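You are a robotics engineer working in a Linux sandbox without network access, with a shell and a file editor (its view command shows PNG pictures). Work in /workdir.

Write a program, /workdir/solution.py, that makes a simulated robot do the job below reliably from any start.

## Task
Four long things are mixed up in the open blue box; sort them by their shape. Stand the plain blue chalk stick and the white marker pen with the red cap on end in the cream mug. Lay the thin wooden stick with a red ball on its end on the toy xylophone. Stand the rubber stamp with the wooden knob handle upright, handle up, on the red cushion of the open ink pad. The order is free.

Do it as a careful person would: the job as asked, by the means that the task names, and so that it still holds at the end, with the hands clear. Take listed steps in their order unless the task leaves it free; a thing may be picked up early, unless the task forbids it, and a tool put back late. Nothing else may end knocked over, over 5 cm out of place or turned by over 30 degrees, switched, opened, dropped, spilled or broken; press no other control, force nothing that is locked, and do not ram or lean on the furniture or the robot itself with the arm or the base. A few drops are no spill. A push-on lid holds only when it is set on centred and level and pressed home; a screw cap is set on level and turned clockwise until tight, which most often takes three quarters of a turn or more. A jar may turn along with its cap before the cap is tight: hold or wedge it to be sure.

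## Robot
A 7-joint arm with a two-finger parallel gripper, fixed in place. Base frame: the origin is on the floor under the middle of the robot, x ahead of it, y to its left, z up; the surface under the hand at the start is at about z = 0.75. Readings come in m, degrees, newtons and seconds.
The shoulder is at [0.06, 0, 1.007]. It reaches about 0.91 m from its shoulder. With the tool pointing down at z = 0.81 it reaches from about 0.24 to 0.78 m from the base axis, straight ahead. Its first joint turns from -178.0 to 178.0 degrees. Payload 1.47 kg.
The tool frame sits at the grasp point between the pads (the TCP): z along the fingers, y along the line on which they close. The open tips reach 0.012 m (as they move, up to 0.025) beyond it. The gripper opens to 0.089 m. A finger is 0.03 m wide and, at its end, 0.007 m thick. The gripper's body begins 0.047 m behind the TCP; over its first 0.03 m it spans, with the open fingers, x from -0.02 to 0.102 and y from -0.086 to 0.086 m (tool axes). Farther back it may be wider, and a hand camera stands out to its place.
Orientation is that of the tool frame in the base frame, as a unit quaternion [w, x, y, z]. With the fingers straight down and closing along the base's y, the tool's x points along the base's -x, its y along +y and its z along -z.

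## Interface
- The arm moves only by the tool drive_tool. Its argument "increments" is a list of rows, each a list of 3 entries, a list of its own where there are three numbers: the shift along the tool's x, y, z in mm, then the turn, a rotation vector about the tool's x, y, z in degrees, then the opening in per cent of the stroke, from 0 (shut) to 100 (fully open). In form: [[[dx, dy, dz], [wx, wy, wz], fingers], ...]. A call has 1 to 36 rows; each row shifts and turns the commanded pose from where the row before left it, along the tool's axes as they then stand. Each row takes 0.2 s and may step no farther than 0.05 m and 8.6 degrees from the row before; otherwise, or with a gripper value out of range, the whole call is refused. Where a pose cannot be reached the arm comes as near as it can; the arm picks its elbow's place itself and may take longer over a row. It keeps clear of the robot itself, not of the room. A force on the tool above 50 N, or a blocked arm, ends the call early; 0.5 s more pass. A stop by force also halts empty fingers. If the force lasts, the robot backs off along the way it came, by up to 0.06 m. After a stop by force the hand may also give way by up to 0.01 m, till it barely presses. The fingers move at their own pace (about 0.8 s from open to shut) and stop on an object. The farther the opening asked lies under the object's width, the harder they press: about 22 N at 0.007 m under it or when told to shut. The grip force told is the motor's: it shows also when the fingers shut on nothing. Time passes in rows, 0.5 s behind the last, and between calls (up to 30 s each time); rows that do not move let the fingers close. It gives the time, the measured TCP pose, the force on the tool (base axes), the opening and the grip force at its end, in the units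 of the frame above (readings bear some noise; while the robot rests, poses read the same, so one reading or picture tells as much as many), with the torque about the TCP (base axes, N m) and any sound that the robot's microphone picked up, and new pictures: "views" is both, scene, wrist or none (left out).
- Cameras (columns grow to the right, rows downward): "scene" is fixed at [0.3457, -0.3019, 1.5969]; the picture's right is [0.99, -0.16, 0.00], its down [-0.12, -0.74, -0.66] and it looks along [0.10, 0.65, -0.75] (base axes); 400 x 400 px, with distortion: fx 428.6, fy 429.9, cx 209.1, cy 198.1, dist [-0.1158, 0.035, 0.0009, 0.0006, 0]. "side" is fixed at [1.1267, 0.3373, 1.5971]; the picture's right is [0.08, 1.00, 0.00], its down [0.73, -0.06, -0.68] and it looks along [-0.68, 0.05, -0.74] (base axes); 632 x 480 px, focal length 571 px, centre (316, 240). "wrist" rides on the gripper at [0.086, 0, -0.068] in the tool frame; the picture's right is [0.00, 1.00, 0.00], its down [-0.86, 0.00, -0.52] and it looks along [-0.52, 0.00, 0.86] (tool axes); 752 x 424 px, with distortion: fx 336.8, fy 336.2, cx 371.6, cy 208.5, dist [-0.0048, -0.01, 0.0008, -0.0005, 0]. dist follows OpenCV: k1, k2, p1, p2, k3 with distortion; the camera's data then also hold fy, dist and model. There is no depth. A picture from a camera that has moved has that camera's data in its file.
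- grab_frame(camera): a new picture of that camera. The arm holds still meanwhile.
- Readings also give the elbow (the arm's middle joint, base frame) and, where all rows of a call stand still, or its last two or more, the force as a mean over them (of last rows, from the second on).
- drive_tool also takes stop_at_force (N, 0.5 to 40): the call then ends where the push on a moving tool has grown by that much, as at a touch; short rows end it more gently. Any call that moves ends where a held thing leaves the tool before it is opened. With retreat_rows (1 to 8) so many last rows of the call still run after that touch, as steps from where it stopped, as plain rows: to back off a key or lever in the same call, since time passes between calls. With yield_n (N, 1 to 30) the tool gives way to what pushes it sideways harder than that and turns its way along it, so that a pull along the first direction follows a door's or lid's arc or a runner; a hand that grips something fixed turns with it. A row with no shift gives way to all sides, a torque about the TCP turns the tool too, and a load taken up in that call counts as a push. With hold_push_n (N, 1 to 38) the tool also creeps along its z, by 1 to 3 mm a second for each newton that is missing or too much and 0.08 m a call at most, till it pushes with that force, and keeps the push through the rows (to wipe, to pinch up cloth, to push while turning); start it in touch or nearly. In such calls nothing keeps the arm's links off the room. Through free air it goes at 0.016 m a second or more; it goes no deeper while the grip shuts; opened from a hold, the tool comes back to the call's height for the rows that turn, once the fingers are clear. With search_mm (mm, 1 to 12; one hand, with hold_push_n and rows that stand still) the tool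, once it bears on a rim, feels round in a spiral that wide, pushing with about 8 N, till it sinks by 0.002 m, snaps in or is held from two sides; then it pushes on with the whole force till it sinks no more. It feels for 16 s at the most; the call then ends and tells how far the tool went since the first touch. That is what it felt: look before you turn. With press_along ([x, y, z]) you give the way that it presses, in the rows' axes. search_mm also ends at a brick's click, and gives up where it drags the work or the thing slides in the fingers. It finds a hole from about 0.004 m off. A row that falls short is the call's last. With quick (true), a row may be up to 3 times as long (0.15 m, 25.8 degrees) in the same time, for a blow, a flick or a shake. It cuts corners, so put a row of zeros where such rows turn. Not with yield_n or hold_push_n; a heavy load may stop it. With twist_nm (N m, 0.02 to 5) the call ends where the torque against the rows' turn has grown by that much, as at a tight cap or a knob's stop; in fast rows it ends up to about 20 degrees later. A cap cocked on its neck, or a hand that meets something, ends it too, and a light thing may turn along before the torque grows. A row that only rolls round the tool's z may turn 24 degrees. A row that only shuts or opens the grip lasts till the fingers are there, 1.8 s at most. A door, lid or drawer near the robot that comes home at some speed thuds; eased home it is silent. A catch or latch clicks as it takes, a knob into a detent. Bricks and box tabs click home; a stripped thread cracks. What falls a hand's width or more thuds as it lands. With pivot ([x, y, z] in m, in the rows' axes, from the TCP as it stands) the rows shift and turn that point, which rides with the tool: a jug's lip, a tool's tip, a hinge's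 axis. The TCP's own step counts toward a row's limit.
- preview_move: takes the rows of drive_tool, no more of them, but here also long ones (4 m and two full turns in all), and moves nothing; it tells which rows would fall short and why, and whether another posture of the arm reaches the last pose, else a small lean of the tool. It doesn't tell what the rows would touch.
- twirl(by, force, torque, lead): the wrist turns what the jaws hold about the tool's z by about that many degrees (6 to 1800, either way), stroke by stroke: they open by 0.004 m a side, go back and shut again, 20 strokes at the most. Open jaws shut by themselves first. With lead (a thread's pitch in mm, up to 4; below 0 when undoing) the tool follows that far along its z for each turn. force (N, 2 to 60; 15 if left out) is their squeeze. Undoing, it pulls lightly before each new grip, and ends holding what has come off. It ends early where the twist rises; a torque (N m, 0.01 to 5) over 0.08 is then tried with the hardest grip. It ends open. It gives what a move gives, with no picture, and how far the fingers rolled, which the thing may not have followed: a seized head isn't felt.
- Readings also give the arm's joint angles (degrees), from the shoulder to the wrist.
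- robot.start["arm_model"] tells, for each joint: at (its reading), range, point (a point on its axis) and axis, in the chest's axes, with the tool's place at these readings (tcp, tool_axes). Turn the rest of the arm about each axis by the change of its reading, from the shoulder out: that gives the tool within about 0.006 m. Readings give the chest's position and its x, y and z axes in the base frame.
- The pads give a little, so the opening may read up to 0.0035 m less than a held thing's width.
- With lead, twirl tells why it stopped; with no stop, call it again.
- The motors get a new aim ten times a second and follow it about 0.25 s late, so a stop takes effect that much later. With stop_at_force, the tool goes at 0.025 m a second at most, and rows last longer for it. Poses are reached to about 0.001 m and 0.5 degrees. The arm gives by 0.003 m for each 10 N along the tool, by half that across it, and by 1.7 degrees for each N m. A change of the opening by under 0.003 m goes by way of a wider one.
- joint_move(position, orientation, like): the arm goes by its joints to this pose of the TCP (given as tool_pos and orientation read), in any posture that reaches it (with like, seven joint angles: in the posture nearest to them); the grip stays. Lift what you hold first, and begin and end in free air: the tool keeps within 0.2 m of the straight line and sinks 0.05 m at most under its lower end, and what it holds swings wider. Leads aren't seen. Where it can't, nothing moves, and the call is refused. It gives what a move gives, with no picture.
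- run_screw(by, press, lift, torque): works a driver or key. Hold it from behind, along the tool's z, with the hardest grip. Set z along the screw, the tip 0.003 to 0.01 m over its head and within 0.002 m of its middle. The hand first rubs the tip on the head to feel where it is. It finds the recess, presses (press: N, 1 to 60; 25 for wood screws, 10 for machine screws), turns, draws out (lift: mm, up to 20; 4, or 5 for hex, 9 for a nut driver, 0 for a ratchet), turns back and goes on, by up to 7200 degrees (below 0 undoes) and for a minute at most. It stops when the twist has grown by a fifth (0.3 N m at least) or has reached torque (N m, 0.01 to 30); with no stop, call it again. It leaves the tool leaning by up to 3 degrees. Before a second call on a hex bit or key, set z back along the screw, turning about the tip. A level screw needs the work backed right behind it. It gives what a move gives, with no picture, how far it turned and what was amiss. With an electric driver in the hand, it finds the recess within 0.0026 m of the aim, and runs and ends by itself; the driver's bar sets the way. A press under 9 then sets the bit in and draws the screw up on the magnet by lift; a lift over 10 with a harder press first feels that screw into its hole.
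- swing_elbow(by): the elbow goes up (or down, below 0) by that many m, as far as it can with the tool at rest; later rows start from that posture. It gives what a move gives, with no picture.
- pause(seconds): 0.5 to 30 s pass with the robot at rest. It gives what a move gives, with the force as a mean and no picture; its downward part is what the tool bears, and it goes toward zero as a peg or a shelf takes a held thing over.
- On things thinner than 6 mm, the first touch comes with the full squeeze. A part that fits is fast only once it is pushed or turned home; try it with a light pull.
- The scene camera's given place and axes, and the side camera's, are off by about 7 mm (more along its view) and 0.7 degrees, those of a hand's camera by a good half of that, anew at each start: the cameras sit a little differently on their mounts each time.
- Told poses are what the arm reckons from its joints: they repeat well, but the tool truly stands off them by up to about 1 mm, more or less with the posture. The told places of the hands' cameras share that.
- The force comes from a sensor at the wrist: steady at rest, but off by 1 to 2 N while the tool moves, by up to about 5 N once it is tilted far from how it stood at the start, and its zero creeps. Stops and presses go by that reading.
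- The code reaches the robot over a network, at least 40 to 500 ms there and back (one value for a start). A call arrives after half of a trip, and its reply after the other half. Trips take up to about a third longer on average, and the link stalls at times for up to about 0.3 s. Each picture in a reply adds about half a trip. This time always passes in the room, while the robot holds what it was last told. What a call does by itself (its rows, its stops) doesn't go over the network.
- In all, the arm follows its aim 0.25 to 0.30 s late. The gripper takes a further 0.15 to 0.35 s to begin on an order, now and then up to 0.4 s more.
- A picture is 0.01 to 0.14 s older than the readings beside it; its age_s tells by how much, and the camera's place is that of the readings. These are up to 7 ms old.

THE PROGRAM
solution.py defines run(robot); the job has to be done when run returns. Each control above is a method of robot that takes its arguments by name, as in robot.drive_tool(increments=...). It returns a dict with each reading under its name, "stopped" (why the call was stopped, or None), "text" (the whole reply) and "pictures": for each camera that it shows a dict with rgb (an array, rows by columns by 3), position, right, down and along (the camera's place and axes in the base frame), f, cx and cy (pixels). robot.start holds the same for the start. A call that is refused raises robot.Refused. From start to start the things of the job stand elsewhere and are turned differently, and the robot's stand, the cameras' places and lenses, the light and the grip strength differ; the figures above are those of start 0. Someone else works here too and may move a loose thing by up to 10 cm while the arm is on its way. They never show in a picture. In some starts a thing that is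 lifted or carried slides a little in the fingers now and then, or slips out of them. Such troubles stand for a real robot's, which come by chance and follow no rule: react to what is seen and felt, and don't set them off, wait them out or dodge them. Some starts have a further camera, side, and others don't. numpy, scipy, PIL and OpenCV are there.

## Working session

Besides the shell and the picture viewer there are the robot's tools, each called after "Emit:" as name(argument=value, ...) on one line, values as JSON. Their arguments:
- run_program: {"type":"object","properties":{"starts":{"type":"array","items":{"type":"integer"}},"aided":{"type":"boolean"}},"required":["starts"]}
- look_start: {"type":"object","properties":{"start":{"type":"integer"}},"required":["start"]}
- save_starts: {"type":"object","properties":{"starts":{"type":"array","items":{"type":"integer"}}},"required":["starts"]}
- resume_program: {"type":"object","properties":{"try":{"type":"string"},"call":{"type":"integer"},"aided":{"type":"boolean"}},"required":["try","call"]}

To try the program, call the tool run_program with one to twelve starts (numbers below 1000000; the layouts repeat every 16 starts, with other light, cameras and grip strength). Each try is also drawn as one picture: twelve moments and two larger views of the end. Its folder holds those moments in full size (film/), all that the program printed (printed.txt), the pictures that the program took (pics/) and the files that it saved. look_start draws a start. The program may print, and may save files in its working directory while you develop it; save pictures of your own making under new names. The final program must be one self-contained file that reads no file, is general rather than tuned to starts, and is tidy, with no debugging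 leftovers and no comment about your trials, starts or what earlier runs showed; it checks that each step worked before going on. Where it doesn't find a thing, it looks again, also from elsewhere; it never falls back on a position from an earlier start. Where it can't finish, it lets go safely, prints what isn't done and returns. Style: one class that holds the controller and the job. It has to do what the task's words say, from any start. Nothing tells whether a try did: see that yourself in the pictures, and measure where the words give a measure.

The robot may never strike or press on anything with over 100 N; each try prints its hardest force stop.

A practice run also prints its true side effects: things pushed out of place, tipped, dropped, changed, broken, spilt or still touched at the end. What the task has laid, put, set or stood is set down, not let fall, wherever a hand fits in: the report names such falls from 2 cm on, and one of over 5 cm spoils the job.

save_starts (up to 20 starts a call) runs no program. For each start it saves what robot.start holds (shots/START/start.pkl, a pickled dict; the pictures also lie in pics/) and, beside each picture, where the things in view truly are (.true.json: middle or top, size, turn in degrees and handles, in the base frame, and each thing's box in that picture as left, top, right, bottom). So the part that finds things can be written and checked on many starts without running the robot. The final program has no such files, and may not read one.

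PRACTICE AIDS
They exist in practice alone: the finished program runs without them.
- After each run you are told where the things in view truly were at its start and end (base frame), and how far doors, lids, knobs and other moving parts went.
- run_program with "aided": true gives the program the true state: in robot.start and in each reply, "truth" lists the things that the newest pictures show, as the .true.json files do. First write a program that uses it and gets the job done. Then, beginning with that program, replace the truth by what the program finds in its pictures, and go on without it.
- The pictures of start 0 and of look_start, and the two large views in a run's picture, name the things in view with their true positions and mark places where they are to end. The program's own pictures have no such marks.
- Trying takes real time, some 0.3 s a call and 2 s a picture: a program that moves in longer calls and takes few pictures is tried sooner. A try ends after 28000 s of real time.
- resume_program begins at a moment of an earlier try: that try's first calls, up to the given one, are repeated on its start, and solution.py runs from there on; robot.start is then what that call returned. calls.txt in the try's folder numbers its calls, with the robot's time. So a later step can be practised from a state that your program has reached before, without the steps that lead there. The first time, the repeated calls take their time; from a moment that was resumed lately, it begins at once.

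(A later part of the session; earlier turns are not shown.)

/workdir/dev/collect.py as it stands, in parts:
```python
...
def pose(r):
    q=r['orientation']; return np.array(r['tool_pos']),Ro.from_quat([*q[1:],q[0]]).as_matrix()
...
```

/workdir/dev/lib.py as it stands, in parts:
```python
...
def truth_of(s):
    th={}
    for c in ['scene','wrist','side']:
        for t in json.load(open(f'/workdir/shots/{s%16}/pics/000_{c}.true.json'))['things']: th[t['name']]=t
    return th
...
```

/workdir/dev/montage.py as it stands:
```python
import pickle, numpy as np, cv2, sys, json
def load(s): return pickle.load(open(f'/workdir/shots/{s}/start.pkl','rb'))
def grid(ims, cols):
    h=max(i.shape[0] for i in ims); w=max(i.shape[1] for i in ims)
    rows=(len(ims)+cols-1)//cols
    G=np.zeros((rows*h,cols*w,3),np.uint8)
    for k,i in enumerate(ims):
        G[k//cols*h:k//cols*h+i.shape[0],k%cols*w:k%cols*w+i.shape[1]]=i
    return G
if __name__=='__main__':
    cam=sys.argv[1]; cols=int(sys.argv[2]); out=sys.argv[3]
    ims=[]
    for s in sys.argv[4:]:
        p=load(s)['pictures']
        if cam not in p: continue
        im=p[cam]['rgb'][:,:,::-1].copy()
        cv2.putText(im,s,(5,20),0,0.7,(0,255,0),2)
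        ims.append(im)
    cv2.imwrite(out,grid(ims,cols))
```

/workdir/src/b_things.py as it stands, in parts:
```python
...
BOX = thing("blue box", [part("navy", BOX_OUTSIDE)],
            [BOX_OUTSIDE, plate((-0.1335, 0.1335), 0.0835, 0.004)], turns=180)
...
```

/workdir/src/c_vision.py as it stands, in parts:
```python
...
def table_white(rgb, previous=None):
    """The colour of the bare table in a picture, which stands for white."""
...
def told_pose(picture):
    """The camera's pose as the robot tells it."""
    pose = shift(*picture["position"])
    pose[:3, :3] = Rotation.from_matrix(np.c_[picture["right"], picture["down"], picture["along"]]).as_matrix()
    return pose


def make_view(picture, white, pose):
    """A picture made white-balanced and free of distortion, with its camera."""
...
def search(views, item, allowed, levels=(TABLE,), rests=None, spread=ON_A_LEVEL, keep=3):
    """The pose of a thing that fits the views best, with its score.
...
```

View /workdir/dev/v.png

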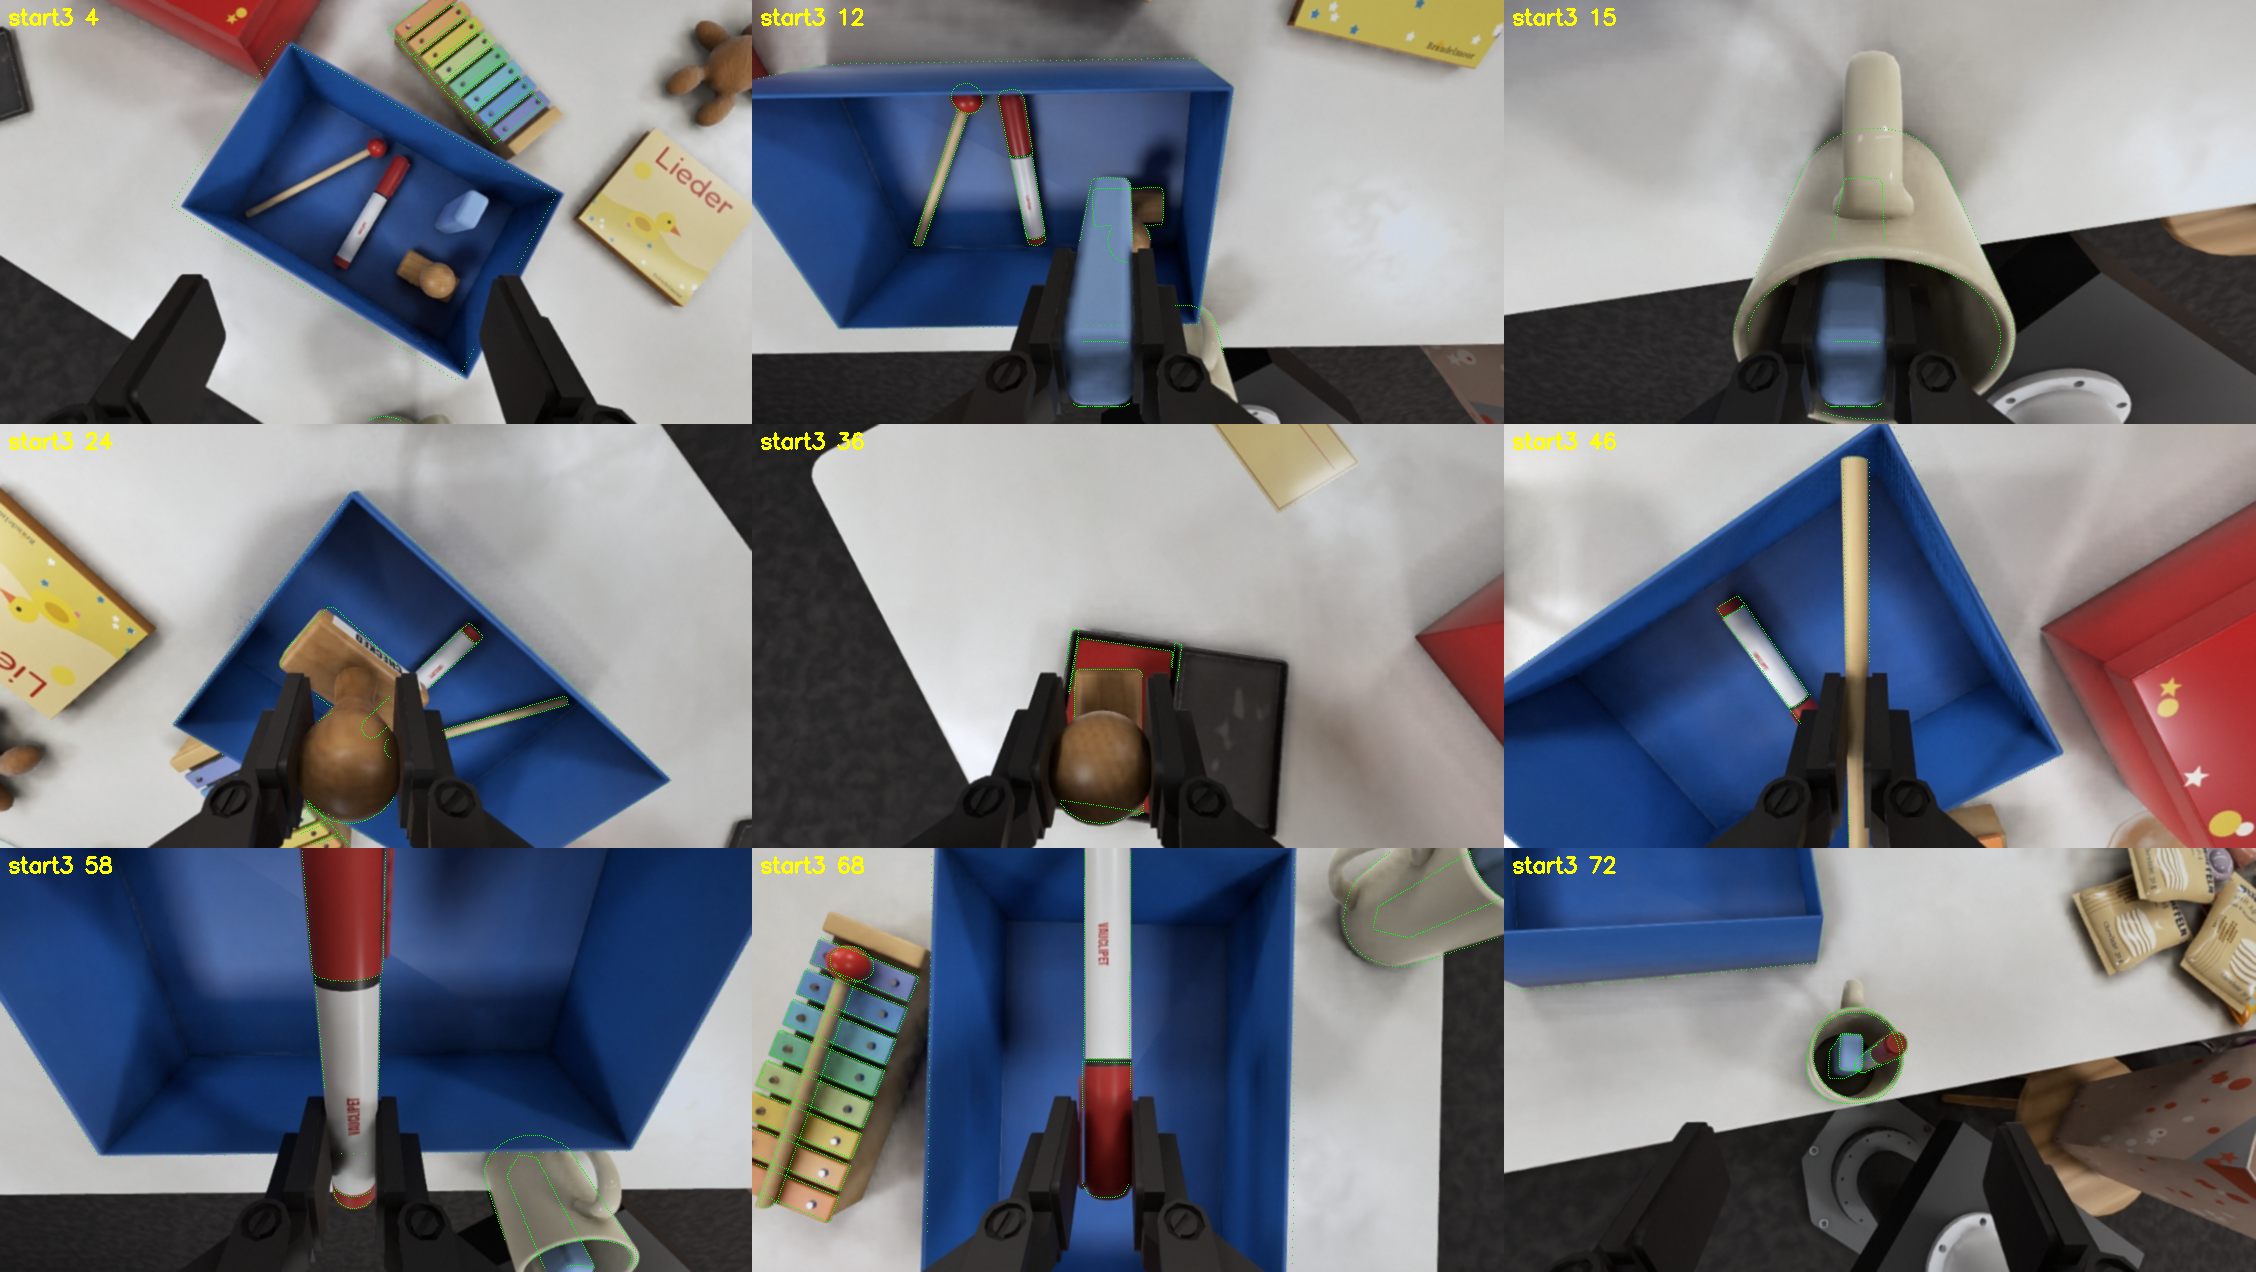

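```bash
cd /workdir; grep -n -A14 "take marker" runs/010_start0/printed.txt | cut -c1-150 | head -40; cd dev; export OMP_NUM_THREADS=1; cat > t6.py <<'E'
from lib import *
for s in range(0,32):
    st=load(s); th=truth_of(s); c=th['marker pen']['centre']; out=[]
    for k,p in st['pictures'].items():
        v=make_view(p,table_white(p['rgb']),told_pose(p)); pose,sc=search([v],BOX,lambda x:np.hypot(*x.T)<1)
        out.append(f"{k} {sc:.2f} {1e3*np.linalg.norm(pose[:2,3]-c[:2]) if pose is not None else -1:.0f}")
    print(s,out)
E
python3 t6.py
```

```text
70:take marker call 150 t=298
71-  confirm marker v[60] True 0.58/0.92 moved 0.3mm 0.0deg err [0.2 1.6 0. ] tilt 0
72-  confirm marker v[61] False 0.30/0.42 moved 0.0mm 0.0deg err [0.2 1.6 0. ] tilt 0
73-marker: the marker has moved
74-  confirm marker v[62, 63] True 0.82/1.00 moved 0.2mm 0.1deg err [0.3 1.4 0. ] tilt 0
75-  confirm mug v[64, 65] True 0.65/0.77 moved 0.2mm 0.6deg err [ 0.2 -1. ]
76:take marker call 165 t=329
77-  confirm marker v[66] True 0.59/0.92 moved 0.4mm 0.0deg err [0.6 1.4 0. ] tilt 0
78-  confirm marker v[67] False 0.30/0.44 moved 0.0mm 0.0deg err [0.6 1.4 0. ] tilt 0
79-marker: the marker has moved
80-  confirm marker v[68, 69] True 0.82/1.00 moved 0.9mm 0.0deg err [-0.2  1.7  0. ] tilt 0
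81-  confirm mug v[70, 71] True 0.66/0.78 moved 0.2mm 1.3deg err [ 0.2 -0.8]
82:take marker call 180 t=360
83-  confirm marker v[72] True 0.54/0.92 moved 0.5mm 0.0deg err [0.2 1.3 0. ] tilt 0
84-  confirm marker v[73] False 0.30/0.44 moved 0.0mm 0.0deg err [0.2 1.3 0. ] tilt 0
85-marker: the marker has moved
86-  confirm marker v[74, 75] True 0.82/1.00 moved 0.3mm 0.0deg err [0.2 1.6 0. ] tilt 0
87-  confirm mug v[76, 77] True 0.64/0.76 moved 0.2mm 0.8deg err [ 0.3 -1. ]
88:take marker call 195 t=391
89-  confirm marker v[78] True 0.59/0.92 moved 0.3mm 0.0deg err [0.1 1.3 0. ] tilt 0
90-  confirm marker v[79] False 0.27/0.44 moved 0.0mm 0.0deg err [0.1 1.3 0. ] tilt 0
91-marker: the marker has moved
92-  confirm marker v[80, 81] True 0.82/1.00 moved 0.2mm 0.1deg err [0.1 1.6 0. ] tilt 0
93-  confirm mug v[82, 83] True 0.65/0.78 moved 0.1mm 0.3deg err [ 0.4 -1. ]
94:take marker call 210 t=423
95-  confirm marker v[84] True 0.57/0.92 moved 0.4mm 0.1deg err [0.4 1.3 0. ] tilt 0
96-  confirm marker v[85] False 0.29/0.44 moved 0.0mm 0.0deg err [0.4 1.3 0. ] tilt 0
97-marker: the marker has moved
98-not done: marker
99-end t 437.7 calls 215 pics 86 cpu 36
0 ['scene 0.95 10', 'wrist 0.71 7', 'side 0.72 12']
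1 ['scene 0.52 15', 'wrist 0.52 8', 'side 0.79 6']
2 ['scene 0.83 29', 'wrist 0.47 67', 'side 0.86 15']
3 ['scene 0.70 9', 'wrist 0.64 882', 'side 0.78 12']
4 ['scene 0.77 30', 'wrist 0.49 66', 'side 0.92 7']
5 ['scene 0.63 9', 'wrist 0.64 66', 'side 0.64 7']
6 ['scene 0.69 17', 'wrist 0.82 1', 'side 0.69 1086']
7 ['scene 0.66 5', 'wrist 0.64 5', 'side 0.67 15']
8 ['scene 0.53 3', 'wrist 0.63 14', 'side 0.70 14']
9 ['scene 0.75 5', 'wrist 0.61 105', 'side 0.58 8']
10 ['scene 0.72 17', 'wrist 0.64 5', 'side 0.62 10']
11 ['scene 0.53 21', 'wrist 0.74 10', 'side 0.57 4']
12 ['scene 0.73 4', 'wrist 0.67 11', 'side 0.69 2']
13 ['scene 0.72 10', 'wrist 0.73 2', 'side 0.79 11']
14 ['scene 0.56 71', 'wrist 0.65 0', 'side 0.79 13']
15 ['scene 0.60 10', 'wrist 0.63 4', 'side 0.86 10']
16 ['scene 0.57 7', 'wrist 0.64 8', 'side 0.77 11']
17 ['scene 0.71 17', 'wrist 0.68 7', 'side 0.80 8']
18 ['scene 0.63 14', 'wrist 0.55 8', 'side 0.56 11']
19 ['scene 0.69 6', 'wrist 0.64 34', 'side 0.60 12']
20 ['scene 0.70 12', 'wrist 0.53 4', 'side 0.85 16']
21 ['scene 0.61 5', 'wrist 0.67 98', 'side 0.74 7']
22 ['scene 0.57 11', 'wrist 0.61 6', 'side 0.84 10']
23 ['scene 0.64 14', 'wrist 0.62 91', 'side 0.76 3']
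24 ['scene 0.80 15', 'wrist 0.64 6', 'side 0.89 9']
25 ['scene 0.81 14', 'wrist 0.55 135', 'side 0.79 25']
26 ['scene 0.83 13', 'wrist 0.44 67', 'side 0.80 6']
27 ['scene 0.63 8', 'wrist 0.56 73', 'side 0.77 11']
28 ['scene 0.67 12', 'wrist 0.64 5', 'side 0.69 4']
29 ['scene 0.54 19', 'wrist 0.54 1', 'side 0.75 15']
30 ['scene 0.83 15', 'wrist 0.51 64', 'side 0.92 11']
31 ['scene 0.61 7', 'wrist 0.60 10', 'side 0.60 58']
```

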